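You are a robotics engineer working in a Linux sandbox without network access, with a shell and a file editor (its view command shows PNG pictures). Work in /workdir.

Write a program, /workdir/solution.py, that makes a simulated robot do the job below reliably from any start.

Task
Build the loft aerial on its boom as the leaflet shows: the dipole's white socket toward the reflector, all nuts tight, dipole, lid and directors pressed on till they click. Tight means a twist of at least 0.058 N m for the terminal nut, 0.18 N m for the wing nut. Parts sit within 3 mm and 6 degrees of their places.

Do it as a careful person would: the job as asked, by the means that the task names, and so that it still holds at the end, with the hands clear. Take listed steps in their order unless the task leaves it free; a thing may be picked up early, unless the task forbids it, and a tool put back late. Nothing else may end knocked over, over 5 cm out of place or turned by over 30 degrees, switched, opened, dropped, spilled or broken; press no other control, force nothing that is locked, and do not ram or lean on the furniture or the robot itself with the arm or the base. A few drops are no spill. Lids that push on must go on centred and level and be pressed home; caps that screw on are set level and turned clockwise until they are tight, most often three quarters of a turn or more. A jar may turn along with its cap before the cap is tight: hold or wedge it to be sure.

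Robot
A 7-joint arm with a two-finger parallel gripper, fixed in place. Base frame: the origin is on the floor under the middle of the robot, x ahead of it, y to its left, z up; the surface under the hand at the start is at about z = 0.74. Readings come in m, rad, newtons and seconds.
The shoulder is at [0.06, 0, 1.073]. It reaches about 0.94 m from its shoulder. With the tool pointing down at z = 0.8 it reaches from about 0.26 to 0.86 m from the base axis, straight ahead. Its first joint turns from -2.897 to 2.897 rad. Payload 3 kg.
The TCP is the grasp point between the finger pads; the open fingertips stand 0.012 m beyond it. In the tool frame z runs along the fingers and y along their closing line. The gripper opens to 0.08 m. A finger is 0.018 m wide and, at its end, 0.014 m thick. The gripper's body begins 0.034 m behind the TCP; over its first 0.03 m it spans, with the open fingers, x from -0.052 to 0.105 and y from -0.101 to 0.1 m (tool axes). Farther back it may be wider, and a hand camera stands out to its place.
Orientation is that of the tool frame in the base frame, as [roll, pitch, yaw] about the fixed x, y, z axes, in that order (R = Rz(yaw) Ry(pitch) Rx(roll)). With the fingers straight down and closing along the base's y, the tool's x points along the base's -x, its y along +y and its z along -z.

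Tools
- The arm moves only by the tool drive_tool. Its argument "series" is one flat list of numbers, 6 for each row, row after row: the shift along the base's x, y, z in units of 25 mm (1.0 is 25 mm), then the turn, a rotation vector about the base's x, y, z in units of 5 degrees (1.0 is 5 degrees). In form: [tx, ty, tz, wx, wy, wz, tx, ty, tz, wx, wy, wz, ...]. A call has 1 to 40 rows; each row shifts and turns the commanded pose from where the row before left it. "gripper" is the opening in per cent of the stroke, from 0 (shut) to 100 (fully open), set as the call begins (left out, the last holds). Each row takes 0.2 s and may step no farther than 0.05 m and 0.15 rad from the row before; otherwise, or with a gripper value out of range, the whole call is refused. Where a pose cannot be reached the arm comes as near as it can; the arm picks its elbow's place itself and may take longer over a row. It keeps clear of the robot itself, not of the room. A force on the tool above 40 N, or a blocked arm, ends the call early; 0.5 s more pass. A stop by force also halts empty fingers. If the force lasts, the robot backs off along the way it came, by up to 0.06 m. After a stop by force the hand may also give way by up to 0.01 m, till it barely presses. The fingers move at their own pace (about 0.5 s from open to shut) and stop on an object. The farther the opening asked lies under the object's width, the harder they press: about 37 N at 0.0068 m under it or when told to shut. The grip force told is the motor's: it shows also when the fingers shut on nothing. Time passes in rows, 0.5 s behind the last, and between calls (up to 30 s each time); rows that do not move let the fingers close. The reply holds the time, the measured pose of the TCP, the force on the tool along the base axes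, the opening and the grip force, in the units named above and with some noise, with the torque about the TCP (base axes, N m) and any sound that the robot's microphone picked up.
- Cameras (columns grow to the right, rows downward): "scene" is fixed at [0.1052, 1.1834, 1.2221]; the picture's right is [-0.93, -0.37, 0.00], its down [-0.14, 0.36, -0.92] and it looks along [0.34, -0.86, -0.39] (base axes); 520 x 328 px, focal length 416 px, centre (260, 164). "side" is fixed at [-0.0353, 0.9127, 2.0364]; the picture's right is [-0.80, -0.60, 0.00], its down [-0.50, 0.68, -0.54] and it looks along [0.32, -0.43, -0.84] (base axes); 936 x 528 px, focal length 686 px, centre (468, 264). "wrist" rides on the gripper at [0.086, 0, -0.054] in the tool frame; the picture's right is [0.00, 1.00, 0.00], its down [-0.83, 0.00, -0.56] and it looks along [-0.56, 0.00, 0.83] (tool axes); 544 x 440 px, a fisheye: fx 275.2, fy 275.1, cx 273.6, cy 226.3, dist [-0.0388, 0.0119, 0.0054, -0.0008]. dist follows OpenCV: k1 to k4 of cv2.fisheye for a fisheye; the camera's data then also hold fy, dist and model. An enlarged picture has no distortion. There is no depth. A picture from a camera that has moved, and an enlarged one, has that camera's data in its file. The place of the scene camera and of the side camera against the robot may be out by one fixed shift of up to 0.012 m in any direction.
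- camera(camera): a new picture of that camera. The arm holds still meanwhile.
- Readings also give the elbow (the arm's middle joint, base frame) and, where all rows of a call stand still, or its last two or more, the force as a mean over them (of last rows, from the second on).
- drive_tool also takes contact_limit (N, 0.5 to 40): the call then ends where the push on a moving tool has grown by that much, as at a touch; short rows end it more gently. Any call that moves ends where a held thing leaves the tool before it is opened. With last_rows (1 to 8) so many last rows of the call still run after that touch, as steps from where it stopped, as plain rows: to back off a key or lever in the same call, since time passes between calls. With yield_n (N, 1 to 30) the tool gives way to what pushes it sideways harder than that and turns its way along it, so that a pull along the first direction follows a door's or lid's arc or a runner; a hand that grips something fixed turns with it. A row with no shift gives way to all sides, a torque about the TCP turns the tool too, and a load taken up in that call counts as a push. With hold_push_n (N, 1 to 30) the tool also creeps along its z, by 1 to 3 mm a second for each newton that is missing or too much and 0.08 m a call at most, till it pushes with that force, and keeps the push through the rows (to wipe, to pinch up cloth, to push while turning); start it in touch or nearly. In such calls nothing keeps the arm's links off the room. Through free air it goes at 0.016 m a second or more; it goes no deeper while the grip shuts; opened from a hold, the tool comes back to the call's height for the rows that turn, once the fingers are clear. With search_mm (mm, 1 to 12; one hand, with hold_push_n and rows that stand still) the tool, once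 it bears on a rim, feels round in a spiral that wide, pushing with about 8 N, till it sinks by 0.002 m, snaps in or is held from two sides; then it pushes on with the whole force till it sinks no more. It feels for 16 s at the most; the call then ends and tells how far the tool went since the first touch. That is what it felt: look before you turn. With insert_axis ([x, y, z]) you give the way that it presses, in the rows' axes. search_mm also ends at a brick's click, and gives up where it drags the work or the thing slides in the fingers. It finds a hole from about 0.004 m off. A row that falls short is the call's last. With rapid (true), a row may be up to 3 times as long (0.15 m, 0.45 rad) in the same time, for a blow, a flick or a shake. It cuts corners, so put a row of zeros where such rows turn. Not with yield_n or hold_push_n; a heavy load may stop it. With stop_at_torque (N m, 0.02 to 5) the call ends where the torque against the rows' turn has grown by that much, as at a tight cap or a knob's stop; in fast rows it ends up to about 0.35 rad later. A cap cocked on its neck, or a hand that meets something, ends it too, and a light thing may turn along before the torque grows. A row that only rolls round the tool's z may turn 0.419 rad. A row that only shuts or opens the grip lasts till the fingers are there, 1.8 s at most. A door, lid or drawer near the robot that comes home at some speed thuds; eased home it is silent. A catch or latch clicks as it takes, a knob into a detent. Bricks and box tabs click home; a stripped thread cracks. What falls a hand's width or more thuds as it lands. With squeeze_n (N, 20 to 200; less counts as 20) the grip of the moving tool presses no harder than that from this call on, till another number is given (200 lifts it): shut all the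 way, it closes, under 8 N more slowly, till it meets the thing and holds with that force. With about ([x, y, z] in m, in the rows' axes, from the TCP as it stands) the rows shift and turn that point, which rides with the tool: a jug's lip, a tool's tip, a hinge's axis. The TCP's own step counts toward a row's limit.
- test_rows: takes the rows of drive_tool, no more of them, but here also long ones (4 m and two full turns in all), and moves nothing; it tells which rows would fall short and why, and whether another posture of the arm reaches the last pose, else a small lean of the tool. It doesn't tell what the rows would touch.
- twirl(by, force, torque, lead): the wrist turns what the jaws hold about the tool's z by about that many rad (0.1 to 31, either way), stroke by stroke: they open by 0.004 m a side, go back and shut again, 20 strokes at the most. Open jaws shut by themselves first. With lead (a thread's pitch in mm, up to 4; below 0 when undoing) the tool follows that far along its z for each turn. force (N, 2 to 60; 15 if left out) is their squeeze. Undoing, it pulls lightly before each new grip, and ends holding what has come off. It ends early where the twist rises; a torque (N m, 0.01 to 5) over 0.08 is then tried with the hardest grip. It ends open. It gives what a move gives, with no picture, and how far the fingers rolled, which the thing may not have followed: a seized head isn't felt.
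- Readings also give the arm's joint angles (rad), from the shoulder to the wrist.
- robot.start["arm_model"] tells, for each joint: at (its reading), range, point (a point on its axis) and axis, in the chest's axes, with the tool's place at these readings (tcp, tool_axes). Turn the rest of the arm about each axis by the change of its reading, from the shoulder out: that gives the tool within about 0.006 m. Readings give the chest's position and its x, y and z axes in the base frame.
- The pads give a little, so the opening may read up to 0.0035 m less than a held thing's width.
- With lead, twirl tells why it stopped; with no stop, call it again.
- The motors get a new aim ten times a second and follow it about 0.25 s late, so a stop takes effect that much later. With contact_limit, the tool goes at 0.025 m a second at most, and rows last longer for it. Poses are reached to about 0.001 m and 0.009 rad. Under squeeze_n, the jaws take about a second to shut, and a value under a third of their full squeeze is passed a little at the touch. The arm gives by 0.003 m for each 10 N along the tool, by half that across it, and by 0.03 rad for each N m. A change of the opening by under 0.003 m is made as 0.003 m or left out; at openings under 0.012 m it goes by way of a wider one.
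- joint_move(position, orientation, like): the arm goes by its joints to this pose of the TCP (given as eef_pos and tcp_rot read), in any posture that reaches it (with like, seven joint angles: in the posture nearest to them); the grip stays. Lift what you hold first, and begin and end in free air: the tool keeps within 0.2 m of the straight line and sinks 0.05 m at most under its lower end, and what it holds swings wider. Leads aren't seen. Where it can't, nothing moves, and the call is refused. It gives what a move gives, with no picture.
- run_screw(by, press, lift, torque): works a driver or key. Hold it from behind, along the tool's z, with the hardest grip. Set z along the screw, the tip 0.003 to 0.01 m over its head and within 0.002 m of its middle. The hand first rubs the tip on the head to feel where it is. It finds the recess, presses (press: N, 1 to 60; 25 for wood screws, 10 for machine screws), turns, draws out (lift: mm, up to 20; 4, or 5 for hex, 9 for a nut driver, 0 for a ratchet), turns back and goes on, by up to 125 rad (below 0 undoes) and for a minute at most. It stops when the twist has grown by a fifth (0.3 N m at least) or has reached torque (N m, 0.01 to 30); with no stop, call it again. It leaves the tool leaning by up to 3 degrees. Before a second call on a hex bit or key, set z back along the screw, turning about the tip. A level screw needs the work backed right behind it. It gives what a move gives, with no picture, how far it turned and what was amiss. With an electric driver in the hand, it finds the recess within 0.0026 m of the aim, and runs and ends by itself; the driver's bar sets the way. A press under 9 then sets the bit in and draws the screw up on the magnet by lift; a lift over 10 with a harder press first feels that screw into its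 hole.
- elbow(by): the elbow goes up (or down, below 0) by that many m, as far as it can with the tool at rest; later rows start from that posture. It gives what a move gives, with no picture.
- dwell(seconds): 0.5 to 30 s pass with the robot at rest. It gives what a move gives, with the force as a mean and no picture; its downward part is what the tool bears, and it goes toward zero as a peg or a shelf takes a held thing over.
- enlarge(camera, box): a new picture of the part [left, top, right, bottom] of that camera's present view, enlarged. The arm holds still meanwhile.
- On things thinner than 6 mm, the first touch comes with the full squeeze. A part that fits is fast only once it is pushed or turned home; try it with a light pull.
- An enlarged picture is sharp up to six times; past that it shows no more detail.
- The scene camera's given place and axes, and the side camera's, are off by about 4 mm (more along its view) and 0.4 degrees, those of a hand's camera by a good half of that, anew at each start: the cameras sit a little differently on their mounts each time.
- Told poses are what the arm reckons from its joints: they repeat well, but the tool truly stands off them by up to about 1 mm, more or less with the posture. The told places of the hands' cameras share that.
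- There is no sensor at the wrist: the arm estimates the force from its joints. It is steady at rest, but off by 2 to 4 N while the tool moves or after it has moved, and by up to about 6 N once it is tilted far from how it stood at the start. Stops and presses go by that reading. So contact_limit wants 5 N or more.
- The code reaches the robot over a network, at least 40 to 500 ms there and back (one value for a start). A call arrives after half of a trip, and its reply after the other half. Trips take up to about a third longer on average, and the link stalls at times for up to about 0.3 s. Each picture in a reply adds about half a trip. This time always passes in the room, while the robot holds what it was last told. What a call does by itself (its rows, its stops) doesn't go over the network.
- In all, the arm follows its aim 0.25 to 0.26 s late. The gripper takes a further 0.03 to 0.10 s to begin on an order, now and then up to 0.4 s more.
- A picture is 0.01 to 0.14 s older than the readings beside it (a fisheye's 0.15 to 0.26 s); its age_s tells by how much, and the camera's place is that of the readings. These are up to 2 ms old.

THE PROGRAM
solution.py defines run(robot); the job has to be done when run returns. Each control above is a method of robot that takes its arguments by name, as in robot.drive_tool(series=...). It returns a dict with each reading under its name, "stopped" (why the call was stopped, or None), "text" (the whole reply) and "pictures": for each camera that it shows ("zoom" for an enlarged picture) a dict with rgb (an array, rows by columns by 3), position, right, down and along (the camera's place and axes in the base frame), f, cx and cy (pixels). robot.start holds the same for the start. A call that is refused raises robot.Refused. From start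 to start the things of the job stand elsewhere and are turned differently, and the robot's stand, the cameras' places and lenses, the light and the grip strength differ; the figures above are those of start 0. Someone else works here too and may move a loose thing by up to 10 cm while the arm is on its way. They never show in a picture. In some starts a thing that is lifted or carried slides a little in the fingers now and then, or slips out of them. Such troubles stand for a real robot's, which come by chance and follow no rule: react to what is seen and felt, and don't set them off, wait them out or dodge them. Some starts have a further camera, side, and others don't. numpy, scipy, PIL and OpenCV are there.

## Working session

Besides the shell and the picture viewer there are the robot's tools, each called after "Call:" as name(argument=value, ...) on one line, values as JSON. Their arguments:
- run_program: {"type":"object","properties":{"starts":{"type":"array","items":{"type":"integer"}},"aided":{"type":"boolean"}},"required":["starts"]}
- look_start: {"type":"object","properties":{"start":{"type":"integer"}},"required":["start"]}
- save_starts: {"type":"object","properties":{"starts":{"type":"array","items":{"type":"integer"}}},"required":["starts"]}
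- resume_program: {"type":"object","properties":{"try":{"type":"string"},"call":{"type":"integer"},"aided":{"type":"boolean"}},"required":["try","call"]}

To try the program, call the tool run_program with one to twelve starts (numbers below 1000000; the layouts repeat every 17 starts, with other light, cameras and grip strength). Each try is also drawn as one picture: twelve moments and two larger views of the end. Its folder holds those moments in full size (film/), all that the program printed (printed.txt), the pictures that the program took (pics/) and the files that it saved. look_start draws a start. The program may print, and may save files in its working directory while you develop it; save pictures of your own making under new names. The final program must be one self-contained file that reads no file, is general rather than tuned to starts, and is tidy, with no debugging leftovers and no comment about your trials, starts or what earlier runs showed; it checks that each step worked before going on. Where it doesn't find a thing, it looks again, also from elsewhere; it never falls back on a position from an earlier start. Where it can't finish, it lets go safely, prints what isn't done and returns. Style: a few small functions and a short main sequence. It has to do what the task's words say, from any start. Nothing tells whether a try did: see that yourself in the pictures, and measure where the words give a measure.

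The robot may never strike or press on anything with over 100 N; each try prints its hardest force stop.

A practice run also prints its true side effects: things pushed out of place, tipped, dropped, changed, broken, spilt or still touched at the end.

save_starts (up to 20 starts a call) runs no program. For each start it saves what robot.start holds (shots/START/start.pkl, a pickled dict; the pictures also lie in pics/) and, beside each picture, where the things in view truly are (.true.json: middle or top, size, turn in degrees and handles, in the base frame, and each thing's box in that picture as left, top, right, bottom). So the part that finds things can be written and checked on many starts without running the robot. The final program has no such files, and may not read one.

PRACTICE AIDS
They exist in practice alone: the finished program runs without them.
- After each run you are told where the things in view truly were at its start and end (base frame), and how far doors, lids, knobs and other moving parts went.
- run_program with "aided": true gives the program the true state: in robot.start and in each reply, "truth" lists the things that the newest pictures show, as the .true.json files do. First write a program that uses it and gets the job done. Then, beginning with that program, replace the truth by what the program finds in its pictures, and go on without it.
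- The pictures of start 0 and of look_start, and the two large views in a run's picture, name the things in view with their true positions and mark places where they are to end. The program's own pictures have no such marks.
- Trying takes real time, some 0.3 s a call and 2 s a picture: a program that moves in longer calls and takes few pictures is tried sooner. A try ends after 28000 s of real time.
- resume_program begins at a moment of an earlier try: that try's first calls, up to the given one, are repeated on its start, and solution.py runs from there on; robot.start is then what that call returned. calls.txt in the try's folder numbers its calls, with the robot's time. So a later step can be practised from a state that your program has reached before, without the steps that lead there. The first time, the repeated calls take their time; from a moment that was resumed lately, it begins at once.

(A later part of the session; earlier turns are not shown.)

```bash
cd /workdir && cat src/h_handle.py; cat src/e_bench.py
```

```text
# ---------------------------------------------------------------- looking for parts

def look_at(arm, bench, spot, reach, distance, side=Z, part=None):
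    """A picture of a spot's surroundings, taken from a side given in the boom's axes."""
    room = bench.room()
    travel(arm, room, *viewpoint(arm, room, spot, distance, bench.table[:3, :3] @ side, bench.things(part)))
    return arm.look(spot, reach)


def find_leaflet(arm, bench):
    for side in ((0, -0.5, 1), (-0.4, -0.4, 1), (0.4, -0.4, 1), (0, -0.2, 1)):
        view = look_at(arm, bench, apply(bench.table, (0.2, 0.2, 0.08)), 0.33, 0.55, side)
        if (pose := spot_leaflet(view, bench)) is not None:
            return pose
    raise Trouble("the leaflet was not found")


def overhead_looks(bench):
    return [(apply(bench.table, (x, y, 0)), 0.24, 0.45, Z)
            for x, y in ((0.55, -0.05), (0.55, 0.17), (0.2, 0.12), (0.2, -0.07), (-0.15, -0.05), (-0.17, 0.17))]


def look_all_round(arm, bench, part, spot):
    """Looks for a part that may lie on or against other things, from all sides of a spot."""
    views = []
    for side in (Z, *SLANTS):
        with contextlib.suppress(NoWay):
            views.append(look_at(arm, bench, np.r_[spot[:2], bench.boom[2, 3]], 0.17, 0.3, side, part))
    if len(views) > 1:
        find_in_space(views, bench, part, spot)
    log('ROUND', len(VIEWS) - 1, part.kind.name, 'LEANS' * part.leans, part.pose is not None and check(part.kind, part.pose))


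def survey(arm, bench, wanted, near=None):
    """Looks for the wanted parts: round a spot, over the whole table from above, up on the boom,
    and over the whole table from the sides."""
    def scan(looks):
        for look in looks:
            if any(part.pose is None for part in wanted):
                with contextlib.suppress(NoWay):
                    notice(look_at(arm, bench, *look), bench)
                log('survey', len(VIEWS) - 1, 'missing', [part.kind.name for part in bench.missing()])

    spots = [] if near is None else [near]
    scan([(spot, 0.17, 0.33, side) for spot in spots for side in (Z, *SLANTS)] + overhead_looks(bench))
    for part, spot in itertools.product(wanted, spots + [apply(bench.boom, (x, 0, 0)) for x in (0.06, 0.33)]):
        if part.pose is None and part.tumbled:
            look_all_round(arm, bench, part, spot)
    scan((apply(bench.table, (x, y, 0)), 0.17, 0.33, side)
         for side in SLANTS for x in (-0.25, -0.02, 0.2, 0.42, 0.65) for y in (-0.08, 0.14))
    for part in wanted:
        part.vain_searches += part.pose is None


def locate(arm, bench, part):
    """Measures a loose part from close by, and looks for it if it is not where it was."""
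    kind, alike = part.kind, next(kinds for kinds in LOOK_ALIKES if part.kind in kinds)
    for _ in range(5):
        if part.pose is None:
            survey(arm, bench, [part], part.last_spot)
        if part.pose is None:
            break
        if part.leans:
            return
        side = next(part.slants) if part.tumbled else SLANTS[0] if kind is WING_NUT else Z
        view = look_at(arm, bench, part.middle, kind.radius + 0.03, 0.17 + kind.radius, side, part)
        found = identify(view, bench, bench.things(part), alike, [kind] if part.tumbled else [], part.middle, 0.02)
        log('locate', len(VIEWS) - 1, kind.name, 'as', found.kind.name, found.sure, 'q', found.quality, 'sight', found.in_sight, 'edges', found.edges, 'moved', np.linalg.norm(apply(found.pose, found.kind.middle) - part.middle) * 1000, 'up', found.pose[2, 2], check(found.kind, found.pose))
        as_before = found.edges > 0.7 and gap(found.pose, part.pose)[0] < 6 * MM
        good = found.kind is kind and (found.sure or as_before)
        if part.tumbled and not (good and found.edges > 0.75):
            look_all_round(arm, bench, part, part.middle)
        if part.leans:
            return
        if good:
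            part.pose, part.glimpsed, part.tumbled = found.pose, False, part.tumbled and not upright(found.pose)
            return
        part.lose(part.middle)
        part.tumbled = True
        notice(view, bench)
    raise Trouble(f"the {kind.name} was not found")


def corners(part, pose):
    return apply(pose, box(*zip(part.shape.low, part.shape.high)))


# ---------------------------------------------------------------- taking and putting down

SLIDES = ([shift(z=z * MM) for z in (0, 4, 8, 12, 16)] + [shift(x=x * MM) for x in (-8, -4, 4, 8)]
          + [turn(Y, angle) for angle in (-12, -6, 6, 12)])


def holding(arm, grasp):
    """Whether the fingers press on something about as wide as the hold."""
    narrowest = 0.3 * MM if grasp.hold.rough else max(0.3 * MM, grasp.hold.width - 5.5 * MM)
    return narrowest < arm.opening < grasp.hold.width + 2 * MM and arm.reading["grip_force"] > 5


def in_hand(view, part, blockers):
    """The tool's pose in the frame of the part that it holds, as a view shows it, and the share of
    the part's edges that bear this out. The part may have slid."""
    def fitted(slide):
        def pose(values):
            return view.tool @ slide @ nudge(values) @ inv(part.grasp.tool)

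        spread = (1.0 * MM, 0.4 * MM, 0.8 * MM, 0.008, 0.01, 0.012)
        values, share = fit(lambda at: [(view, part.shape, pose(at), view.hand() + blockers)],
                            spread, (1.5, 0.8, 0.4, 0.2))
        return inv(pose(values)) @ view.tool, share

    fits = [fitted(slide) for slide in SLIDES]
    held, share = max(fits, key=lambda found: found[1] + 0.1 * (found is fits[0]))
    log('in hand', len(VIEWS) - 1, part.kind.name, share, (inv(held) @ part.grasp.tool)[:3, 3] * 1000, np.degrees(rotvec(inv(held) @ part.grasp.tool)), check(part.kind, view.tool @ inv(held)), [round(f[1], 2) for f in fits] if fits[0][1] < max(f[1] for f in fits) - 0.03 else '')
    return held, share


def approach(arm, bench, part, station, opening):
    """Brings the hand to just above a part, looks at the part once more unless it is hidden from
    there, and corrects the station by what it sees."""
    bench.in_work, others = part, bench.things(part)
    part.failures.append(station.tool)
    arm.grip(opening)
    travel(arm, bench.room(), station.empty[-1], station.posture)
    view = arm.look(corners(part, part.pose), 0.006)
    if in_view(view, part.kind, part.pose, others) > 0.5:
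        pose, share = max((refine(view, part.kind, part.pose, others, reach, 1.5) for reach in (2.0, 4.5)),
                          key=lambda found: found[1])
        log('standoff', len(VIEWS) - 1, share, (pose - part.pose)[:3, 3] * 1000, gap(pose, part.pose)[1], check(part.kind, pose))
        if share < 0.42:
            raise Trouble(f"the {part.kind.name} is not where it was")
        change = pose @ inv(part.pose)
        station.follow(np.r_[(change @ station.tool - station.tool)[:2, 3], 0, rotvec(change)[2]])
        part.pose = pose


def level_wings(arm, bench, part, station):
    """Presses both wings of a wing nut down, so that it lies level on their tips."""
    log('LEVEL')
    approach(arm, bench, part, station, 0.017)
    if arm.move(*station.empty[-2::-1], contact_limit=8):
        arm.move(shift(z=-1.5 * MM) @ station.tool, step=0.001, contact_limit=5)
    log('pressed', (arm.tool - station.tool)[:3, 3] * 1000)
    arm.move(*station.empty, contact_limit=12)
    part.pose = on_wing_tips(bench.table, part.pose)


def take(arm, bench, part, grasp, source):
    """Grips a part and lifts it."""
    approach(arm, bench, part, source, grasp.opening)
    kind, pose = part.kind, part.pose
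    if arm.move(*source.empty[-2::-1], contact_limit=8):
        arm.settle(source.tool, contact_limit=8)
    if gap(arm.tool, source.tool)[0] > 2.5 * MM:
        arm.move(*source.empty[1:], contact_limit=12)
        raise Bump(f"the fingers were stopped short of the {kind.name}")
    if not arm.grip(0, squeeze_n=60):
        arm.move(shift(z=MM) @ arm.aim)
        arm.grip(0)
    grasp.tool = inv(pose) @ arm.tool
    log('gripped', arm.opening * 1000, grasp.hold.width * 1000, (arm.tool - source.tool)[:3, 3] * 1000)
    if not holding(arm, grasp):
        let_go(arm, part, grasp, source, pose)
        raise Trouble(f"the grip on the {kind.name} missed")
    part.grasp, part.source = grasp, source
    if not arm.move(*source.laden, step=0.01, contact_limit=12) or not holding(arm, grasp):
        raise Trouble(f"the {kind.name} did not come up with the hand")


def let_go(arm, part, grasp, station, pose):
    arm.grip(grasp.opening)
    part.pose, part.grasp = pose, None
    back = inv(station.tool) @ arm.tool
    arm.move(*(T @ back for T in station.empty[1:]), contact_limit=12)


def carry(arm, bench, part, goal, posture):
    """Takes a part that has just been lifted away from the table's edge, and then to a goal."""
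    room, load = bench.room(part), (part.shape, inv(part.grasp.tool))
    inward = off_the_edge(arm.kinematics, room, part.source, [(hand_shape(round(arm.opening / MM)), np.eye(4)), load])
    if inward is part.source.laden[-1] or arm.move(inward, step=0.02):
        travel(arm, room, goal, posture, [load])
    if arm.reading["stopped"] or not holding(arm, part.grasp):
        raise Trouble(f"the {part.kind.name} has left the fingers")


def lower(arm, station):
    """Lowers what the hand holds to a station at the table, and tells how far short of it it stopped."""
    if arm.move(*station.laden[-2::-1], contact_limit=8):
        arm.move(station.tool, step=0.002, contact_limit=6)
    log('down', (arm.tool - station.tool)[:3, 3] * 1000)
    return gap(arm.tool, station.tool)[0]


def slid_onto_table(arm, bench, part):
    """Whether the camera shows the held part standing on the table, lower in the fingers than it was."""
    view = arm.look(corners(part, arm.tool @ inv(part.grasp.tool)), 0.02)
    held, share = in_hand(view, part, bench.things(part))
    return share > 0.5 and bench.room(part).over_table(part.shape, arm.tool @ inv(held)) < 5 * MM


def prepare(arm, bench, part):
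    """Makes one move toward the part's standing upright where it can be taken for mounting."""
    if station := plan_levelling(arm.kinematics, bench.room(part), part):
        return level_wings(arm, bench, part, station)
    moved, plan = plan_progress(arm.kinematics, bench, part)
    if moved is not part:
        locate(arm, bench, moved)
        plan = plan_preparation(arm.kinematics, bench, moved, part)
    if not plan:
        part.failures.clear()
        raise Trouble(f"the hand cannot get at the {part.kind.name}")
    grasp, source, target, settled = plan
    log('PREP', moved.kind.name, 'hold', 'rough' if grasp.hold.rough else moved.kind.holds.index(grasp.hold), 'twist', grasp.hold.twist, 'margin', grasp.margin, 'lean', np.degrees(np.arcsin(-source.tool[2, 0])), np.degrees(np.arcsin(-target.tool[2, 0])), 'to', apply(inv(bench.table), settled[:3, 3])[:2], 'tilt', np.degrees(np.arccos(np.clip([moved.pose[2, 2], settled[2, 2]], -1, 1))).round())
    take(arm, bench, moved, grasp, source)
    carry(arm, bench, moved, target.laden[-1], target.posture)
    early = bool(lower(arm, target) > (max(0.025, moved.kind.radius) if moved.leans or grasp.hold.rough else 0.005))
    if early and not slid_onto_table(arm, bench, moved):
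        raise Bump(f"the {moved.kind.name} touched down early")
    let_go(arm, moved, grasp, target, settled)
    moved.failures.clear()
    moved.tumbled, moved.leans, moved.glimpsed = moved.tumbled or early or grasp.hold.rough, False, True
    if moved is not part:
        locate(arm, bench, moved)


def withdraw(arm):
    """Sets down whatever the hand still holds, right where it is, and takes the hand clear of the work."""
    if arm.opening > 0.3 * MM and arm.reading["grip_force"] > 5:
        arm.move(shift(z=TABLE_Z - arm.aim[2, 3]) @ arm.aim, step=0.01, contact_limit=6)
        arm.grip(arm.opening + 0.008)
    arm.move(raised(arm.aim, TABLE_Z + 0.25), contact_limit=15)


def put_back(arm, bench, part):
    """Returns the held part to where it was taken or, if there is no way there, sets it down on the spot."""
    for _ in range(3):
        with contextlib.suppress(Trouble):
            arm.move(raised(arm.aim, min(arm.aim[2, 3] + 0.04, bench.boom[2, 3] + 0.08)), contact_limit=15)
            travel(arm, bench.room(part), part.source.laden[-1], part.source.posture,
                   [(part.shape, inv(part.grasp.tool))])
            lower(arm, part.source)
            return let_go(arm, part, part.grasp, part.source, part.pose)
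    return withdraw(arm)


def recover(arm, bench, bumped):
    """Gets the hand free and empty after trouble, and looks for the part that was in work; after a
    bump, at all the others too."""
    part = bench.in_work
    if part.grasp and arm.opening > 0.3 * MM:
        put_back(arm, bench, part)
    if part.pose is not None:
        part.lose(np.r_[arm.tool[:2, 3], bench.table[2, 3]] if part.grasp else part.middle)
    part.tumbled = True
    arm.move(shift(z=0.04) @ arm.aim, contact_limit=15)
    for look in overhead_looks(bench) * bumped:
        notice(look_at(arm, bench, *look), bench)
    survey(arm, bench, [other for other in bench.missing() if other is part or not other.vain_searches], part.last_spot)


# ---------------------------------------------------------------- keeping clear of things

ROLLED_OVER = 1.9
SLANTS = ((0, -0.5, 1), (0.45, 0.3, 1), (-0.45, 0.3, 1))
TRAVEL_HEIGHTS = np.array((0.05, 0.08, 0.13, 0.18, 0.24, 0.31, 0.38, 0.46))


class Part:
    """A part's pose is None while it is not known, and its grasp is None unless it is in the hand.
    It may have tumbled into any of its rests, or lean on something; a glimpse needs a closer look."""

    def __init__(self, kind):
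        self.kind, self.shape, self.pose, self.grasp, self.mounted = kind, kind.shape, None, None, False
        self.failures, self.source, self.last_spot, self.vain_searches = [], None, None, 0
        self.tumbled = self.leans = self.glimpsed = False
        self.slants = itertools.cycle(SLANTS)

    middle = property(lambda self: apply(self.pose, self.kind.middle))

    def lose(self, spot):
        self.pose, self.grasp, self.mounted, self.leans, self.last_spot = None, None, False, False, spot

    def setbacks(self, tool):
        """The cost of trying again near poses of the tool that have failed: too high after two failures."""
        count = sum(distance < 0.008 and angle < 12 for distance, angle in (gap(tool, T) for T in self.failures))
        return (0.0, 2.0, np.inf)[min(count, 2)]


class Bench:
    """What is known to stand where, in the base frame. Part n is meant for step n."""

    def __init__(self, boom):
        self.boom, self.leaflet, self.parts = boom, None, [Part(kind) for kind, _ in STEPS]
        self.in_work = None

    @property
    def table(self):
        """The boom's frame, let down onto the table."""
        return self.boom @ shift(z=-BOOM_HEIGHT)

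    def seat(self, part):
        return self.boom @ STEPS[self.parts.index(part)][1]

    def loose(self):
        return [part for part in self.parts if part.pose is not None and not part.mounted]

    def missing(self):
        return [part for part in self.parts if part.pose is None]

    def fixtures(self):
        return [(BOOM, self.boom), (NEXT_TABLE, self.table)] + [(LEAFLET, self.leaflet)] * (self.leaflet is not None)

    def things(self, without=None):
        return self.fixtures() + [(part.shape, part.pose) for part in self.parts
                                  if part is not without and part.pose is not None]

    def room(self, without=None):
        return Room(self.table, self.things(without), 0.1 if self.missing() else 0.016)

    def room_ahead(self, part):
        """The room as it will be when the part's step comes."""
        earlier = self.parts[:self.parts.index(part)]
        later = [(other.shape, other.pose) for other in self.parts[len(earlier) + 1:] if other.pose is not None]
        return Room(self.table, self.fixtures() + later + [(other.shape, self.seat(other)) for other in earlier])


class Room:
    """Tells how much room the hand, its load and the forearm have among some things."""

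    def __init__(self, table, things, headroom=0.016):
        self.table, self.to_table, self.headroom = table, inv(table), headroom
        self.cloud = np.vstack([apply(pose, shape.cloud) for shape, pose in things]).astype(np.float32)
        self.tree = cKDTree(self.cloud)

    def over_table(self, shape, T):
        return apply(self.to_table @ T, shape.corners)[:, 2].min()

    def set_down(self, shape, T):
        return shift(z=-self.over_table(shape, T)) @ T

    def around(self, shape, T, most=0.02):
        to_walls = ((WALL_X, WALL_Y) - apply(self.to_table @ T, shape.corners)[:, :2]).min()
        return min(to_walls, shape.clearance((self.cloud - np.float32(T[:3, 3])) @ np.float32(T[:3, :3]), most))

    def forearm_clear(self, kinematics, postures, margin=0.016):
        """For each posture, whether the balls that stand for the arm's links keep clear."""
        tools, axes, joints = kinematics.forward(postures)
        wrist, along, across = joints[:, 5], axes[:, 4], axes[:, 5]
        spots = np.stack([tools[:, :3] @ (0, 0, -0.19, 1), tools[:, :3] @ (0, 0, -0.255, 1),
                          wrist, wrist + 0.075 * across, wrist + 0.055 * across - 0.11 * along,
                          wrist - 0.22 * along, joints[:, 3]], 1)
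        x, y, z = apply(self.to_table, spots).transpose(2, 0, 1)
        return (np.minimum.reduce([WALL_X - x, WALL_Y - y, z, self.tree.query(spots)[0]]) > 0.064 + margin).all(1)

    def passable(self, bodies, poses, margin):
        """Whether the bodies, each a shape with its pose in the tool, keep a margin at all the tool's poses."""
        return all(self.around(shape, T @ held, margin) >= margin for T in poses for shape, held in bodies)


def route(arm, room, goal, posture, bodies):
    """The poses along the lowest clear way from above the hand to above a goal, and their postures."""
    kinematics, heights = arm.kinematics, room.table[2, 3] + TRAVEL_HEIGHTS
    for margin in (0.016, 0.009, 0.002):
        for first, last in zip(kinematics.lifts(arm.aim, arm.joints, heights),
                               kinematics.lifts(goal, posture, heights)):
            postures = np.linspace(first, last, 2 + int(np.abs((last - first) * (3, 3, 2, 2, 1, 1, 1)).max() / 0.1))
            middle = list(kinematics.forward(postures)[0])
            lowest = min(room.over_table(shape, T @ held) for T in middle for shape, held in bodies)
            slants = [T for low, high in ((arm.aim, middle[0]), (goal, middle[-1]))
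                      if np.linalg.norm((high - low)[:2, 3]) > 0.01 for T in between(low, high, 0.012)]
            if (lowest > room.headroom and room.forearm_clear(kinematics, postures, margin).all()
                    and room.passable(bodies, middle, margin) and room.passable(bodies, slants, 0.002)):
                if margin < 0.016: log('   narrow', margin, middle[-1][2, 3])
                return middle, postures
    raise NoWay("there is no clear way for the hand")


def by_rows(arm, poses, postures, goal):
    """Follows a route in rows, and at its end brings the elbow to where it was planned."""
    if not arm.move(*thinned([arm.aim] + poses + [goal])[1:-1]):
        return False
    swings = int(np.abs(arm.joints - postures[-1]).max() / 0.3 + 0.2)
    with contextlib.suppress(Trouble):
        for posture in np.linspace(arm.joints, postures[-1], 1 + swings)[1:]:
            arm.swing(poses[-1], posture)
    return not arm.reading["stopped"]


def by_joints(arm, poses, postures, _):
    """Follows a route posture by posture."""
    arm.move(poses[0])
    for T, posture in list(zip(poses, postures))[:0:-3][::-1]:
        if not arm.reading["stopped"]:
            arm.swing(T, posture)
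    return not arm.reading["stopped"]


def travel(arm, room, goal, posture, load=()):
    """Takes the hand to a pose in free air; by the joints if the wrist has to roll over or the rows fall short."""
    bodies, gently = [(hand_shape(round(arm.opening / MM)), np.eye(4)), *load], {"contact_limit": 15} if load else {}
    for follow in (by_rows, by_joints)[int(max(abs(posture[4]), abs(arm.joints[4])) > ROLLED_OVER):]:
        if follow is by_joints: log('   by joints', arm.joints, posture)
        if follow(arm, *route(arm, room, goal, posture, bodies), goal) and arm.move(goal, **gently):
            return
        if arm.reading["stopped"]:
            break
    reason = (arm.reading["stopped"] or "out of reach").split(";")[0]
    raise (Bump if "force" in reason else Trouble)(f"a move fell short ({reason})")


def thinned(poses):
    """Leaves out the poses that lie close to the one before."""
    kept = poses[:2]
    for T, following in zip(poses[2:-2], poses[3:-1]):
        distance, angle = gap(kept[-1], following)
        if distance > 0.045 or angle > 8:
            kept.append(T)
    return kept + poses[-2:]


def viewpoint(arm, room, target, distance, side, blockers):
    """A reachable, clear pose from which the camera sees the target, as nearly from that side as
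    may be, with its posture."""
    lens = arm.mount @ turn(X, 10) @ shift(z=distance)
    poses = np.array([T @ shift(*-lens[:3, 3]) for yaw in range(0, 360, 20) for lean in (-55, -45, -34, -24, -10, 10)
                      for T in [pointing_down(target, yaw, lean)]])
    postures, reached = arm.kinematics.postures(poses)
    eyes = (poses @ arm.mount)[:, :3, 3]
    off_side = np.arccos(np.clip((eyes - target) @ side / distance / np.linalg.norm(side), -1, 1))
    cost = 3 * off_side + 0.3 * np.abs(postures - arm.joints).sum(1) + arm.kinematics.strain(postures)
    for shape, T in blockers:
        if np.linalg.norm(apply(T, shape.corners) - target, axis=1).min() < 0.3:
            cost += [3 * shape.hides(apply(inv(T), [target]), apply(inv(T), eye), 0.012)[0] for eye in eyes]
    reached &= room.forearm_clear(arm.kinematics, postures)
    for i in np.flatnonzero(reached)[np.argsort(cost[reached])]:
        if room.passable([(hand_shape(80), np.eye(4))], [poses[i], shift(z=0.05) @ poses[i]], 0.02):
            return poses[i], postures[i]
    raise NoWay("the camera cannot get a sight of the place")
```

```bash
cd /workdir && cat src/b_models.py; cat dev/log.py dev/main.py dev/sub.py; cat dev/p_lash.py
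```

```text
# ---------------------------------------------------------------- the aerial, the leaflet and the hand (mm)

SIDES = (-1, 1)
LOOKS_LIKE = {"black": "light", "yellow": "gold"}
TABLE_Z, BOOM_HEIGHT = 0.7404, 0.08
WALL_X, WALL_Y, TABLE_FRONT = 0.845, 0.50, -0.22
DIPOLE_X, TERMINAL_Y = 80, 19
DIRECTOR_X = (140, 190, 240, 290, 340, 390, 440)


def boom_shape():
    """Origin at the foot of the stud, x toward the directors."""
    solids = [("light", box((-58.5, 454.5), (-7.3, 7.3), (-14.8, 0))), ("light", post(0, 0, (-1, 10.5), 3))]
    solids += [("black", box(x, (-7.5, 7.5), (-15, 0.1))) for x in ((-61, -58.5), (454.5, 457))]
    solids += [("light", post(x, 0, (-1, 4.3), 2.5)) for x in (DIPOLE_X,) + DIRECTOR_X]
    for x in (39.5, 364.5):
        solids += [("foot", box((x - 19.6, x + 19.6), (-34.6, 34.6), (-80, -75.6))),
                   ("foot", post(x, 0, (-76, -15), 11))]
    return Shape(solids, 1.5)


def reflector_shape():
    """Origin under the bracket's hole, where it rests on the boom."""
    solids = [("light", box((-43, 17), (-9.7, 9.7), (0, 2))), ("hole", post(0, 0, (1.9, 2.05), 3.9))]
    solids += [("mirror", box((-44.8, -42.8), (-120, 120), (z, z + 9.8))) for z in (20.2, 40.2)]
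    solids += [("mirror", box((-44.8, -42.8), (-22, 22), (0, 50)))]
    for s in SIDES:
        solids += [("mirror", box((-43, 17), (7.8 * s, 9.7 * s), (-12, 1))),
                   ("light", box((-43, -17.3), (12 * s, 120 * s), (-40, -38.4)))]
        solids += [("mirror", box((-44.8, -42.8), (12 * s, 120 * s), (z, z + 9.8))) for z in (-40, -19.9, 0.1)]
        solids += [("mirror", box((-44.8, -42.8), (a * s, b * s), (-40, 50))) for a, b in ((9, 22), (111, 120))]
    return Shape(solids, 1.5)


def wing_nut_shape():
    wing = np.array([(6.4, 1.1), (11.5, 3.3), (17.1, 12), (16, 17.7), (11.5, 17.9), (6.4, 9.7)])
    return Shape([("gold", post(0, 0, (0, 9.2), 6.9))]
                 + [("gold", plate(wing * (s, 1), (-1.5, 1.5))) for s in SIDES], 0.5)


def dipole_shape():
    """Origin where it rests on the boom; the socket points along -x."""
    solids = [("black", box((-23.8, 23.8), (-34.8, 34.8), (0, 12))),
              ("black", box((-21.7, 21.7), (-32.7, 32.7), (11, 15))), ("light", rod((-23, 0, 7), (-38, 0, 7), 5))]
    arc = [(16 * np.cos(a), 102 + 16 * np.sin(a)) for a in np.linspace(0, np.pi, 5)]
    for s in SIDES:
        solids += [("black", box((-20, 20), (7.8 * s, 11 * s), (-12, 1))),
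                   ("gold", post(0, TERMINAL_Y * s, (14, 24), 2)),
                   ("tube", rod((16 * s, -102, 8), (16 * s, 102, 8), 4, sides=8))]
        solids += [("tube", rod((a[0], s * a[1], 8), (b[0], s * b[1], 8), 4, sides=8)) for a, b in zip(arc, arc[1:])]
    return Shape(solids, 1.0)


def board_shape():
    solids = [("green", box((-16, 16), (-28, 28), (0, 1.6))), ("coil", box((-7, 7), (-5, 5), (1, 13.6)))]
    return Shape(solids + [("hole", post(0, TERMINAL_Y * s, (-0.05, 1.65), 2.85)) for s in SIDES], 0.7)


def terminal_nut_shape():
    return Shape([("gold", post(0, 0, (0, 5), 5.1)), ("gold", post(0, 0, (3.8, 18.2), 7.1)),
                  ("hole", post(0, 0, (-0.05, 18.25), 2.2))], 0.5)


def lid_shape():
    """The thin second solid stands for the rim of its opening."""
    return Shape([("light", box((-23.8, 23.8), (-34.8, 34.8), (0, 30))),
                  ("light", box((-21.8, 21.8), (-32.8, 32.8), (-0.05, 0.1)))], 1.0)


def director_shape(colour, length):
    """Origin where it rests on the boom; the rod lies along y."""
    solids = [(colour, box((-9.9, 9.9), (-11.9, 11.9), (0, 16.7)))]
    solids += [(colour, box((-9.9, 9.9), (7.9 * s, 11.9 * s), (-12, 0))) for s in SIDES]
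    for s in SIDES:
        joint = (0, s * (length / 2 - 4), 10.8)
        solids += [("tube", rod((0, 11 * s, 10.8), joint, 4, sides=8)),
                   (colour, rod(joint, (0, s * length / 2, 10.8), 4.5, sides=12))]
    return Shape(solids, 0.8)


def leaflet_shape():
    """Origin in the middle of its lower edge; it leans back along x."""
    return Shape([("paper", plate(((0, 0), (1, 4), (147, 269), (149, 268), (3, 0)), (-210, 210))),
                  ("prop", plate(((10, 0), (135, 240), (193, 0)), (-170, 170))),
                  ("prop", box((3, 193), (-218, 218), (0, 1)))], 3.0)


def finger_shape():
    """What the camera sees of a finger, with its pad's face at y = 0."""
    return Shape([("pad", box((-8.65, 8.65), (-0.3, 9.1), (-7.5, 7.5))),
                  ("finger", box((-8.65, 8.65), (9.1, 14), (-7.5, 7.5))),
                  ("shank", np.vstack([box((-8.65, 8.65), (8, 15), (-7.5,)), box((-10, 10), (19, 33), (-27,))]))], 0.4)


@functools.lru_cache(maxsize=None)
def hand_shape(opening, seen=False):
    """The room that the hand takes up, in the tool's frame, or just what of it the camera sees."""
    y, solids = opening / 2, [box((-21, 21), (-103, 103), (-50, -34.5))]
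    for s in SIDES:
        solids += [box((-9, 9), (s * y, s * (y + 15)), (-7.5, 9 if seen else 12)),
                   np.vstack([box((-9, 9), (s * y, s * (y + 15)), (-4,)),
                              box((-10, 10), (s * (y + 8), s * (y + (32 if seen else 25.5))), (-22, -34))])]
    if not seen:
        solids += [box((-32, 32), (-104, 104), (-115, -50)), box((-52, 52), (-90, 90), (-165, -115)),
                   plate(((94, -47), (115, -76), (95, -90), (73, -61)), (-16, 16)),
                   box((30, 90), (-8, 8), (-105, -68)), box((-53, -30), (-30, 30), (-90, -43))]
    return Shape([("hand", solid) for solid in solids], 20.0)


BOOM, LEAFLET, FINGER = boom_shape(), leaflet_shape(), finger_shape()
FLOOR = Shape([("floor", box((-600, 900), (-900, 1000 * TABLE_FRONT), (-1, 0)))], 200.0)
NEXT_TABLE = Shape([("clutter", box((-560, -420), (-200, 85), (0, 25)))], 3.0)


class Hold:
    """A place for the TCP on a part and the axis that the fingers close along. A firm hold serves
    for mounting. To clear the table, the hand may take it higher by its slack. In a rough hold the
    part may turn as the fingers close, by about its twist."""

    def __init__(self, point, axis, width, firm=False, slack=4.5, twist=0.0):
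        self.point, self.axis, self.width = np.array(point) * MM, axis, width * MM
        self.firm, self.slack, self.twist, self.rough = firm, slack * MM, twist, bool(twist)


class Kind:
    """A kind of part. Its rests are the ways it can lie on a table: upright, then tipped ever
    farther; the first few are usual. Its twins are the turns about its upright that leave it the same."""

    def __init__(self, name, shape, colour, holds=(), tips=(), usual=1, twins=(0, 180)):
        self.name, self.shape, self.colour, self.holds, self.usual = name, shape, colour, holds, usual
        self.twins = [turn(Z, angle) for angle in twins]
        self.middle = (shape.low + shape.high) / 2
        self.radius = np.linalg.norm(shape.corners - self.middle, axis=1).max()
        self.rests = [self.resting(T) for T in (np.eye(4), *tips)]

    def resting(self, T):
        """The turned part with its middle over the origin and its lowest point at z = 0."""
        return shift(*-apply(T, self.middle)[:2], -apply(T, self.shape.corners)[:, 2].min()) @ T


def director_kind(colour, length):
    holds = [Hold((0, 0, z), X, 19.8, firm=True) for z in (13, 23)]
    holds += [Hold((17 * s, 0, 3.2), Y, 23.8, slack=2.5) for s in SIDES]
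    holds += [Hold((0, 0, z), Y, 23.8, slack=6.5) for z in (-4.5, -9)]
    holds += [Hold((0, y * s, 10.8), axis, 8, slack=10)
              for y in (25, 42, length / 2 - 6) for s in SIDES for axis in (X, Z)]
    return Kind(f"{colour} director", director_shape(colour, length), LOOKS_LIKE.get(colour, colour), holds,
                tips=[turn(Y, 90), turn(Y, 180)], usual=2)


REFLECTOR = Kind("reflector", reflector_shape(), "light", tips=[turn(Y, 39), turn(Y, -90)], twins=(0,), holds=[
    Hold((-43.8, 0, 38), X, 2, firm=True), Hold((0, 0, -4), Y, 19.4, slack=10),
    *(Hold((-43.8, 45 * s, 45), X, 2) for s in SIDES)])
WING_NUT = Kind("wing nut", wing_nut_shape(), "gold", usual=5,
                tips=[turn(X, 90) @ turn(Z, roll) for roll in (0, 18.5, -18.5)] + [turn(X, 121)], holds=[
    Hold((0, 0, 15.5), Y, 13.8, firm=True), Hold((0, 0, 14.5), X, 34.2, slack=14), Hold((0, 0, 6.6), Z, 13.3, slack=10),
    *(Hold((-2.3 * s, 0, 10.5), turn(Y, 38 * s)[:3, 0], 30.3, slack=10) for s in SIDES)])
DIPOLE = Kind("dipole", dipole_shape(), "light", tips=[turn(Y, a) for a in (90, 158, 197.5)], twins=(0,), holds=[
    Hold((0, 0, 10), Y, 69.6, firm=True), Hold((-35, 0, 7), Y, 10, slack=10), Hold((-40, 0, 9), Y, 10),
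    *(Hold((0, y * s, 8), X, width) for y, width in ((22, 47.6), (48, 40), (66, 40), (82, 40)) for s in SIDES)])
BOARD = Kind("matching board", board_shape(), "green", tips=[turn(Y, 127), turn(X, 152.5), turn(Y, 180)], holds=[
    Hold((0, 0, 15), X, 14, firm=True), Hold((0, 0, 17), Y, 10),
    Hold((0, 0, 0.8), X, 32, slack=8), Hold((0, 0, 0.8), Y, 56, slack=8)])
TERMINAL_NUT = Kind("terminal nut", terminal_nut_shape(), "gold", tips=[turn(X, 90), turn(X, 180)], usual=2,
                    twins=range(0, 360, 30), holds=[
    *(Hold((0, 0, 24.7), turn(Z, angle)[:3, 0], 14, firm=True) for angle in range(0, 180, 30)),
    Hold((0, 0, 11), X, 14, slack=10), Hold((0, 0, 9), Z, 18, slack=10)])
LID = Kind("lid", lid_shape(), "light", tips=[turn(Y, 90), turn(X, 90), turn(Y, 180)], holds=[
    Hold((0, 0, 22), X, 47.6, firm=True), Hold((0, 0, 22), Y, 69.6, slack=10),
    *(Hold((0, 22 * s, 22), X, 47.6, slack=10) for s in SIDES)])
LONG, MEDIUM, SHORT = director_kind("red", 170), director_kind("yellow", 150), director_kind("blue", 130)
KINDS = (REFLECTOR, WING_NUT, DIPOLE, BOARD, TERMINAL_NUT, LID, LONG, MEDIUM, SHORT)
LOOK_ALIKES = ((LONG,), (SHORT,), (BOARD,), (MEDIUM, WING_NUT, TERMINAL_NUT), (LID, DIPOLE, REFLECTOR))
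SHEET = Kind("leaflet", LEAFLET, "paper", twins=(0,))

# The leaflet's steps: each kind with its seat in the boom's frame.
STEPS = [(kind, shift(*np.array(seat) * MM)) for kind, seat in (
    (REFLECTOR, (0, 0, 0)), (WING_NUT, (0, 0, 2)), (DIPOLE, (DIPOLE_X, 0, 0)), (BOARD, (DIPOLE_X, 0, 16)),
    *((TERMINAL_NUT, (DIPOLE_X, TERMINAL_Y * s, 17.6)) for s in SIDES), (LID, (DIPOLE_X, 0, 12)),
    *zip([LONG] * 2 + [MEDIUM] * 2 + [SHORT] * 3, [(x, 0, 0) for x in DIRECTOR_X]))]

import pickle, time, traceback
LOG = open('log.txt', 'w')
VIEWS = []
def log(*a):
    print(*[np.round(np.asarray(x, float), 4).tolist() if isinstance(x, (np.ndarray, np.floating)) else (round(x, 4) if isinstance(x, float) else x) for x in a], file=LOG, flush=True)
class Kept:
    def __init__(s, v): s.__dict__.update({k: getattr(v, k) for k in ('rgb', 'f', 'centre', 'told', 'camera', 'tool', 'opening', 'tag', 'tc')})
_picture = Arm.picture
def picture(self, box):
    v = _picture(self, box); v.joints = self.joints; v.tag = ''; v.tc = self.table_colour; VIEWS.append(Kept(v)); return v
Arm.picture = picture
_call = Arm.call
SKIP = ('time','eef_pos','tcp_rot','contact_force','wrist_torque','gripper_width','grip_force','joint angles','elbow','chest position','chest axes',"joints allow a turn about the tool's z of",'truth','mean force')
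NCALL = [0]
def call(self, name, **k):
    r = _call(self, name, **k)
    extra = [l for l in r['text'].split('\n') if l.split(':')[0] not in SKIP and l.strip()]
    kk = {a: (len(b) // 6 if a == 'series' else b) for a, b in k.items() if a not in ('position', 'orientation', 'like')}
    log('   >', r['time'], name, kk, 'p', r['eef_pos'], 'F', r['contact_force'], 'Tz', r['wrist_torque'][2], 'w', r['gripper_width'], r['grip_force'], r['stopped'] or '', extra or '')
    return r
Arm.call = call
def dump(**more):
    keep = [dict(rgb=cv2.imencode('.png', v.rgb, [cv2.IMWRITE_PNG_COMPRESSION, 1])[1], f=v.f, centre=v.centre, told=v.told, camera=v.camera, tool=v.tool, opening=v.opening, tag=v.tag, tc=v.tc) for v in VIEWS]
    pickle.dump(dict(views=keep, **more), open('dump.pkl', 'wb'))

TRUTH = {}
LAST = []
CALLS = [0]
class Watch:
    def __init__(s, robot): s.robot = robot
    def __getattr__(s, k):
        f = getattr(s.robot, k)
        if not callable(f) or isinstance(f, type): return f
        def g(**a):
            r = f(**a); CALLS[0] += 1
            if r.get('time', 0) > 4500: raise RuntimeError('practice time is up')
            if k == 'enlarge':
                LAST[:] = r.get('truth') or []
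                for x in LAST: TRUTH[(x['name'], tuple(x['centre']))] = x
            return r
        return g
watch = Watch
NAMES = {'red director': 'long director', 'yellow director': 'medium director', 'blue director': 'short director', 'lid': 'junction lid', 'dipole': 'folded dipole', 'reflector': 'reflector screen'}
def check(kind, T):
    c = apply(T, kind.middle); xs = [x for x in LAST if x['name'] == NAMES.get(kind.name, kind.name)]
    if not xs: return ''
    x = min(xs, key=lambda x: np.linalg.norm(c - x['centre']))
    return f"[true d {((c - x['centre']) * 1000).round(1).tolist()} tilt {x['tilt']} yaw {x['yaw']} vs {heading(np.cross(T[:3, 1], Z)) if kind not in (WING_NUT, TERMINAL_NUT) else heading(T[:3, 0]):.1f}]"
def save_state(arm, bench, name):
    pickle.dump(dict(boom=bench.boom, leaflet=bench.leaflet, parts=[(p.pose, p.mounted) for p in bench.parts], kin=arm.kinematics.__dict__, lens={k: v for k, v in arm.lens.items()},
                     told_mount=arm.told_mount, correction=arm.correction, tc=arm.table_colour, calls=CALLS[0]), open(f'state_{name}.pkl', 'wb'))
    log('STATE', name, 'calls', CALLS[0], 'views', len(VIEWS))
def load_state(robot, path):
    S = pickle.load(open(path, 'rb')); arm = Arm.__new__(Arm); arm.robot, arm.reading = robot, robot.start
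    arm.kinematics = Kinematics.__new__(Kinematics); arm.kinematics.__dict__.update(S['kin'])
    arm.aim, arm.lens, arm.told_mount, arm.correction, arm.table_colour = arm.tool, S['lens'], S['told_mount'], S['correction'], S['tc']
    arm.snaps = 0
    bench = Bench(S['boom']); bench.leaflet = S['leaflet']; CALLS[0] = S['calls']
    for p, (T, m) in zip(bench.parts, S['parts']): p.pose, p.mounted = T, m
    return arm, bench
_run, _do_step = run, do_step
def do_step(arm, bench, part):
    k = bench.parts.index(part)
    save_state(arm, bench, f's{k}'); log('==== STEP', k, part.kind.name, 't', arm.reading['time'])
    _do_step(arm, bench, part)
def run(robot):
    robot = watch(robot)
    try:
        _run(robot)
    except Exception:
        log(traceback.format_exc()); print('EXCEPTION')
    log('END calls', CALLS[0])
    dump()
def sub(path, old, new, count=1):
    path='/workdir/'+path
    s=open(path).read(); assert old in s, (path, old); open(path,'w').write(s.replace(old,new,count))
def run(robot):
    arm = Arm(robot); bench = Bench(find_boom(arm)); calibrate(arm, bench)
    print('boom', bench.boom[:3, 3].round(4), heading(bench.boom[:3, 0]), 'corr', (arm.correction[:3, 3] * 1000).round(2), rotvec(arm.correction).round(4))
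    arm.grip(0.013)
    for x, yaw in ((0, 0), (0.29, 90)):
        goal = pointing_down(apply(bench.boom, (x, 0, 0.043)), heading(bench.boom[:3, 0]) + 180 + yaw)
        posture = arm.kinematics.postures(goal[None])[0][0]
        travel(arm, Room(bench.table, bench.things()), goal, posture)
        for name, d in (('first', None), ('again', None), ('+y', 5 * Y), ('-y', -5 * Y), ('+y', 5 * Y), ('+x', 5 * X), ('-x', -5 * X), ('up', -14 * Z), ('+Y', 40 * Y), ('-Y', -40 * Y)):
            if d is not None:
                arm.move(goal @ shift(*d * MM)); arm.move(goal)
            view = arm.look([apply(bench.boom, (x + 0.055 * s, 0, 0)) for s in SIDES], 0.02)
            values, share = fit(lambda at: [(view, BOOM, shift(*at) @ bench.boom, view.hand())], (MM, MM, 0.8 * MM), (1.5, 0.8, 0.4, 0.2))
            fv, fs = fit(lambda at: [(view, FINGER, view.tool @ shift(*at) @ inv(view.tool) @ T, []) for _, T in view.fingers()], (MM, MM, 0.8 * MM), (1.5, 0.8, 0.4, 0.2))
            print(x, name, 'seat', (values @ goal[:3, :3] * 1000).round(2), round(share, 2), 'fingers', (fv * 1000).round(2), round(fs, 2), 'tool err', ((inv(goal) @ view.tool)[:3, 3] * 1000).round(2), rotvec(inv(goal) @ view.tool).round(4), 'cam-vs-read', ((inv(arm.tool) @ view.tool)[:3, 3] * 1000).round(2))
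    withdraw(arm)
```

```bash
cd /workdir && cat src/c_fit.py && grep -n "told\b\|told_mount\|correction" src/*.py && sed -n '/^def calibrate/,/^def [a-z_]*(/p' src/f_find.py
```

```text
# ---------------------------------------------------------------- pictures

COLOURS = ("light", "paper", "gold", "red", "blue", "green")
VAGUE = ("tube", "coil", "prop", "shank", "hand")


def ramp(value, start, end):
    return np.clip((value - start) / (end - start), 0, 1)


def near_glare(white, gold, size):
    """Where brass mirrors a lamp: the white patches on it, up to size pixels across, with their yellow halos."""
    count, labels, stats, _ = cv2.connectedComponentsWithStats(np.uint8(white > 0.5))
    touches = np.bincount(labels[cv2.dilate(gold, np.ones((5, 5))) > 0.5], minlength=count) > 3
    glare = np.uint8(touches & (stats[:, 2:4].max(1) < size) & (stats[:, 4] > size ** 2 / 40))[labels]
    return cv2.dilate(glare, np.ones((int(size / 8) * 2 + 1,) * 2)) > 0


def colour_maps(rgb, table_colour, glare_size):
    """How much each pixel looks like each of COLOURS, judged by its hue against the table's."""
    red, green, blue = np.moveaxis(np.log(rgb + 8) - np.log(table_colour + 8), -1, 0)
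    u, v = red - green, blue - green
    greyer, yellower = 0.62 * v - 0.79 * u, -0.62 * u - 0.79 * v
    light = ramp(greyer, 0.06, 0.13) * ramp(greyer, 0.36, 0.28) * ramp(np.abs(yellower), 0.12, 0.07)
    bright = ramp(np.minimum(red, blue), 0.4, 0.65)
    white = bright * ramp(yellower, 0.11, 0.06)
    paper = cv2.morphologyEx(ramp(green - np.median(green), 0.3, 0.6), cv2.MORPH_CLOSE, np.ones((15, 15)))
    gold = ramp(yellower, 0.04, 0.11) * ramp(u, -0.26, -0.2)
    gold = np.where(near_glare(white, gold, glare_size), np.maximum(bright, gold * ramp(yellower, 0.13, 0.2)), gold)
    return np.dstack([np.maximum(light, white), paper, gold, ramp(u, 0.12, 0.28) * ramp(v, -0.3, -0.2),
                      ramp(v, 0.2, 0.3), ramp(u, -0.25, -0.4) * ramp(v, 0.1, 0.03)]).astype(np.float32)


class View:
    """An enlarged (undistorted) picture of the hand's camera with the poses that go with it."""

    def __init__(self, picture, tool, opening, table_colour=None):
        self.rgb, self.tool, self.opening = picture["rgb"], tool, opening
        self.f, self.centre = picture["f"], np.array([picture["cx"], picture["cy"]]) - 0.5
        self.camera = self.told = camera_pose(picture)
        self.smooth = cv2.GaussianBlur(self.rgb.astype(np.float32), (0, 0), 0.9)
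        self.middle_colour = np.median(self.smooth[::4, ::4], axis=(0, 1))
        self.colours = colour_maps(self.smooth, self.middle_colour if table_colour is None else table_colour,
                                   4 + 0.026 * self.f / (self.eye[2] - TABLE_Z))
        self.layers = np.dstack([self.smooth, 100 * self.colour("gold"), 100 * self.colour("paper")]).astype(np.float32)

    eye = property(lambda self: self.camera[:3, 3])

    def colour(self, name):
        return self.colours[..., COLOURS.index(name)]

    def project(self, points):
        q = apply(inv(self.camera), points)
        return self.centre + self.f * q[..., :2] / np.maximum(q[..., 2:], 1e-3)

    def shows(self, pixels, border=3):
        return ((pixels > border) & (pixels < np.array(self.rgb.shape[1::-1]) - 1 - border)).all(-1)

    def fingers(self):
        return [(FINGER, self.tool @ turn(Z, a) @ shift(y=self.opening / 2)) for a in (0, 180)]

    def hand(self):
        return [(hand_shape(round(self.opening / MM), seen=True), self.tool)]

    def top_view(self, image, frame, cells):
        """An image of this view laid onto the plane z = 0 of a frame (rows y, columns x)."""
        grid = np.stack(np.meshgrid(cells, cells, [0.0]), -1)[:, :, 0]
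        return cv2.remap(image, self.project(apply(frame, grid)).astype(np.float32), None, cv2.INTER_LINEAR)

    def uncovered(self, things, margin=2):
        """1 where the picture shows none of the things, else 0."""
        mask = np.ones(self.rgb.shape[:2], np.float32)
        for shape, T in things:
            for solid in shape.solids:
                points = apply(T, solid)
                if apply(inv(self.camera), points)[:, 2].max() > 0.01:
                    fill(mask, self.project(points), 0)
        return cv2.erode(mask, np.ones((2 * margin + 1,) * 2))


def fill(image, pixels, value):
    cv2.fillConvexPoly(image, cv2.convexHull((np.clip(pixels, -3e4, 3e4) * 8).astype(np.int32)), value, shift=3)


def camera_pose(picture):
    T = shift(*picture["position"])
    T[:3, :3] = Rotation.from_matrix(np.column_stack([picture[k] for k in ("right", "down", "along")])).as_matrix()
    return T


# ---------------------------------------------------------------- fitting models to a picture's edges

def outline(view, shape, T, blockers, limit=500):
    """Indices of the shape's edge points that the view shows. Of brass only the rim counts."""
    eye = apply(inv(T), view.eye)
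    sight = eye - shape.points
    front_a, front_b = (shape.face_a * sight).sum(1) > 0, (shape.face_b * sight).sum(1) > 0
    crease = shape.sharp & front_a & (shape.edge_colours != "gold")
    index = np.flatnonzero(((front_a != front_b) | crease) & ~np.isin(shape.edge_colours, VAGUE))
    index = index[view.shows(view.project(apply(T, shape.points[index])))]
    index = index[::len(index) // (3 * limit) + 1]
    index = index[~shape.hides(shape.points[index], eye)]
    index = index[np.unique(view.project(apply(T, shape.points[index])) // 4, axis=0, return_index=True)[1]]
    for other, pose in blockers:
        local = apply(inv(pose) @ T, shape.points[index])
        index = index[~other.hides(local, apply(inv(pose), view.eye), 0.5 * MM)]
    return index


class Edges:
    """The steps in brightness or colour found across each visible model edge, within three widths."""

    def __init__(self, view, shape, T, blockers, width):
        index = outline(view, shape, T, blockers)
        self.points = shape.points[index]
        self.pixels = view.project(apply(T, self.points))
        along = view.project(apply(T, self.points + 0.1 * MM * shape.tangents[index])) - self.pixels
        along /= np.linalg.norm(along, axis=1, keepdims=True) + 1e-9
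        self.normals = along[:, ::-1] * (1, -1)
        self.offsets = self.strengths = np.zeros((0, 1))
        self.width = 1.0
        if len(index):
            self.width = max(1.0, width * view.f / np.median(np.linalg.norm(apply(T, self.points) - view.eye, axis=1)))
            reach = int(3 * self.width) + 2
            gold, paper = (shape.edge_colours[index] == name for name in ("gold", "paper"))
            layers = np.column_stack([~(gold | paper)] * 3 + [gold, paper])[:, None]
            self.search(view, along, np.arange(-reach, reach + 1), layers)

    def search(self, view, along, steps, layers):
        line = self.pixels[:, None] + steps[:, None] * self.normals[:, None]
        profile = layers * sum(cv2.remap(view.layers, (line + k * along[:, None]).astype(np.float32), None,
                                         cv2.INTER_LINEAR, borderMode=cv2.BORDER_REPLICATE) for k in (-2, 0, 2)) / 3
        slope = np.linalg.norm(profile[:, 2:] - profile[:, :-2], axis=2)
        before, here, after = slope[:, :-2], slope[:, 1:-1], slope[:, 2:]
        peak = (here > before) & (here >= after)
        self.offsets = steps[2:-2] + peak * 0.5 * (after - before) / (np.abs(2 * here - before - after) + 1e-6)
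        contrast = (here / (profile[:, 2:-2].sum(2) / 3 + np.where(layers[..., 0], 40, 150))) ** 2
        self.strengths = peak * contrast / (contrast + 0.15 ** 2)

    def misfit(self, view, T):
        """How far each edge point has moved across its edge, in widths."""
        return ((view.project(apply(T, self.points)) - self.pixels) * self.normals).sum(1) / self.width

    def match(self, misfit):
        """The way to the likeliest step from each edge point, and how far to trust it."""
        way = self.offsets / self.width - misfit[:, None]
        weight = self.strengths * np.exp(-0.5 * way ** 2)
        total = weight.sum(1)
        return (weight * way).sum(1) / (total + 1e-9), total / (total + 0.25)


def fit(scene, spread, widths, start=0.0):
    """Finds the parameters for which scene(parameters), a list of (view, shape, pose, blockers),
    lies best on the pictures' edges, looking for them within ever smaller widths (mm). Returns them
    with the share of edge points that found an edge."""
    spread = np.asarray(spread, float)
    values = np.zeros(len(spread)) + start
    for width in widths:
        edges = [Edges(*item, width * MM) for item in scene(values)]

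        def misfits(at):
            return [e.misfit(view, T) for e, (view, _, T, _) in zip(edges, scene(at))]

        here = np.concatenate(misfits(values))
        if len(here) < 10:
            return values, 0.0
        slopes = np.column_stack([(np.concatenate(misfits(values + 0.01 * step)) - here) / 0.01
                                  for step in np.diag(spread)])
        for _ in range(6):
            way, trust = np.hstack([e.match(m) for e, m in zip(edges, misfits(values))])
            weighted = slopes.T * trust / 9
            values = values + spread * np.linalg.solve(weighted @ slopes + np.eye(len(spread)),
                                                       weighted @ way - values / spread)
    return values, float(np.mean(trust > 0.4))
src/c_fit.py:42:        self.camera = self.told = camera_pose(picture)
src/d_arm.py:123:        self.told_mount = inv(self.tool) @ camera_pose(self.lens)
src/d_arm.py:124:        self.correction, self.table_colour, self.snaps = np.eye(4), None, 0
src/d_arm.py:129:    mount = property(lambda self: self.told_mount @ self.correction)
src/d_arm.py:178:        view = View(zoom, camera_pose(zoom) @ inv(self.told_mount), self.opening, self.table_colour)
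src/d_arm.py:179:        view.camera = view.told @ self.correction
src/f_find.py:61:            view.camera = view.told @ nudge(values[4:])
src/f_find.py:69:    bench.boom, arm.correction = on_table(bench.boom, values), nudge(values[4:])
def calibrate(arm, bench):
    """Finds the boom's pose and the camera's true place on the hand, from pictures of the fingers
    and of the boom with the hand rolled three ways. Tells whether the pictures bear them out."""
    views = []
    for x, rolls in ((0.05, (1.2, -0.9, -3.0)), (0.35, (-3.0, -0.9, 1.2))):
        spot = apply(bench.boom, (x, -0.02, 0.22))
        posture = arm.kinematics.postures(pointing_down(spot, heading(spot))[None])[0][0]
        for posture[6] in rolls:
            arm.swing(arm.kinematics.forward(posture[None])[0][0], posture)
            views.append(arm.look(apply(bench.boom, [(x - 0.11, 0, 0), (x + 0.11, 0, 0)]), 0.02))
    fingers = [arm.look(apply(arm.tool, (0, 0.047 * s, 0)), 0.02) for s in SIDES]

    def scene(values):
        for view in views + fingers:
            view.camera = view.told @ nudge(values[4:])
        boom = on_table(bench.boom, values)
        return ([(view, BOOM, boom, view.fingers()) for view in views]
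                + [(view, FINGER, T, []) for view in fingers for _, T in view.fingers()])

    spread = (0.01, 0.01, 0.00015, 0.02) + (0.004,) * 3 + (0.005,) * 3
    values, _ = fit(lambda values: scene(values)[:len(views)], spread, (5, 3, 1.5, 0.7))
    values, share = fit(scene, spread, (1.5, 0.7, 0.3, 0.15, 0.1), values)
    bench.boom, arm.correction = on_table(bench.boom, values), nudge(values[4:])
    arm.table_colour = np.median([view.middle_colour for view in views], axis=0)
    return share > 0.6


class Sighting:
    """A place where a kind of part explains a picture's colours: over an area (m2) in all, and so
    well (up to 1) for the share of it that is in sight. Its edges are the share that was found, and
    its weight is what all that speaks for it."""

    def __init__(self, kind, pose, area, quality, in_sight):
        self.kind, self.pose, self.area, self.quality, self.in_sight = kind, pose, area, quality, in_sight
        self.edges = self.weight = 0.0

    sure = property(lambda self: self.in_sight > 0.5 and self.edges > 0.5 and self.quality + self.edges > 1.15)


def stencil(kind, T, eye, frame, cells):
```

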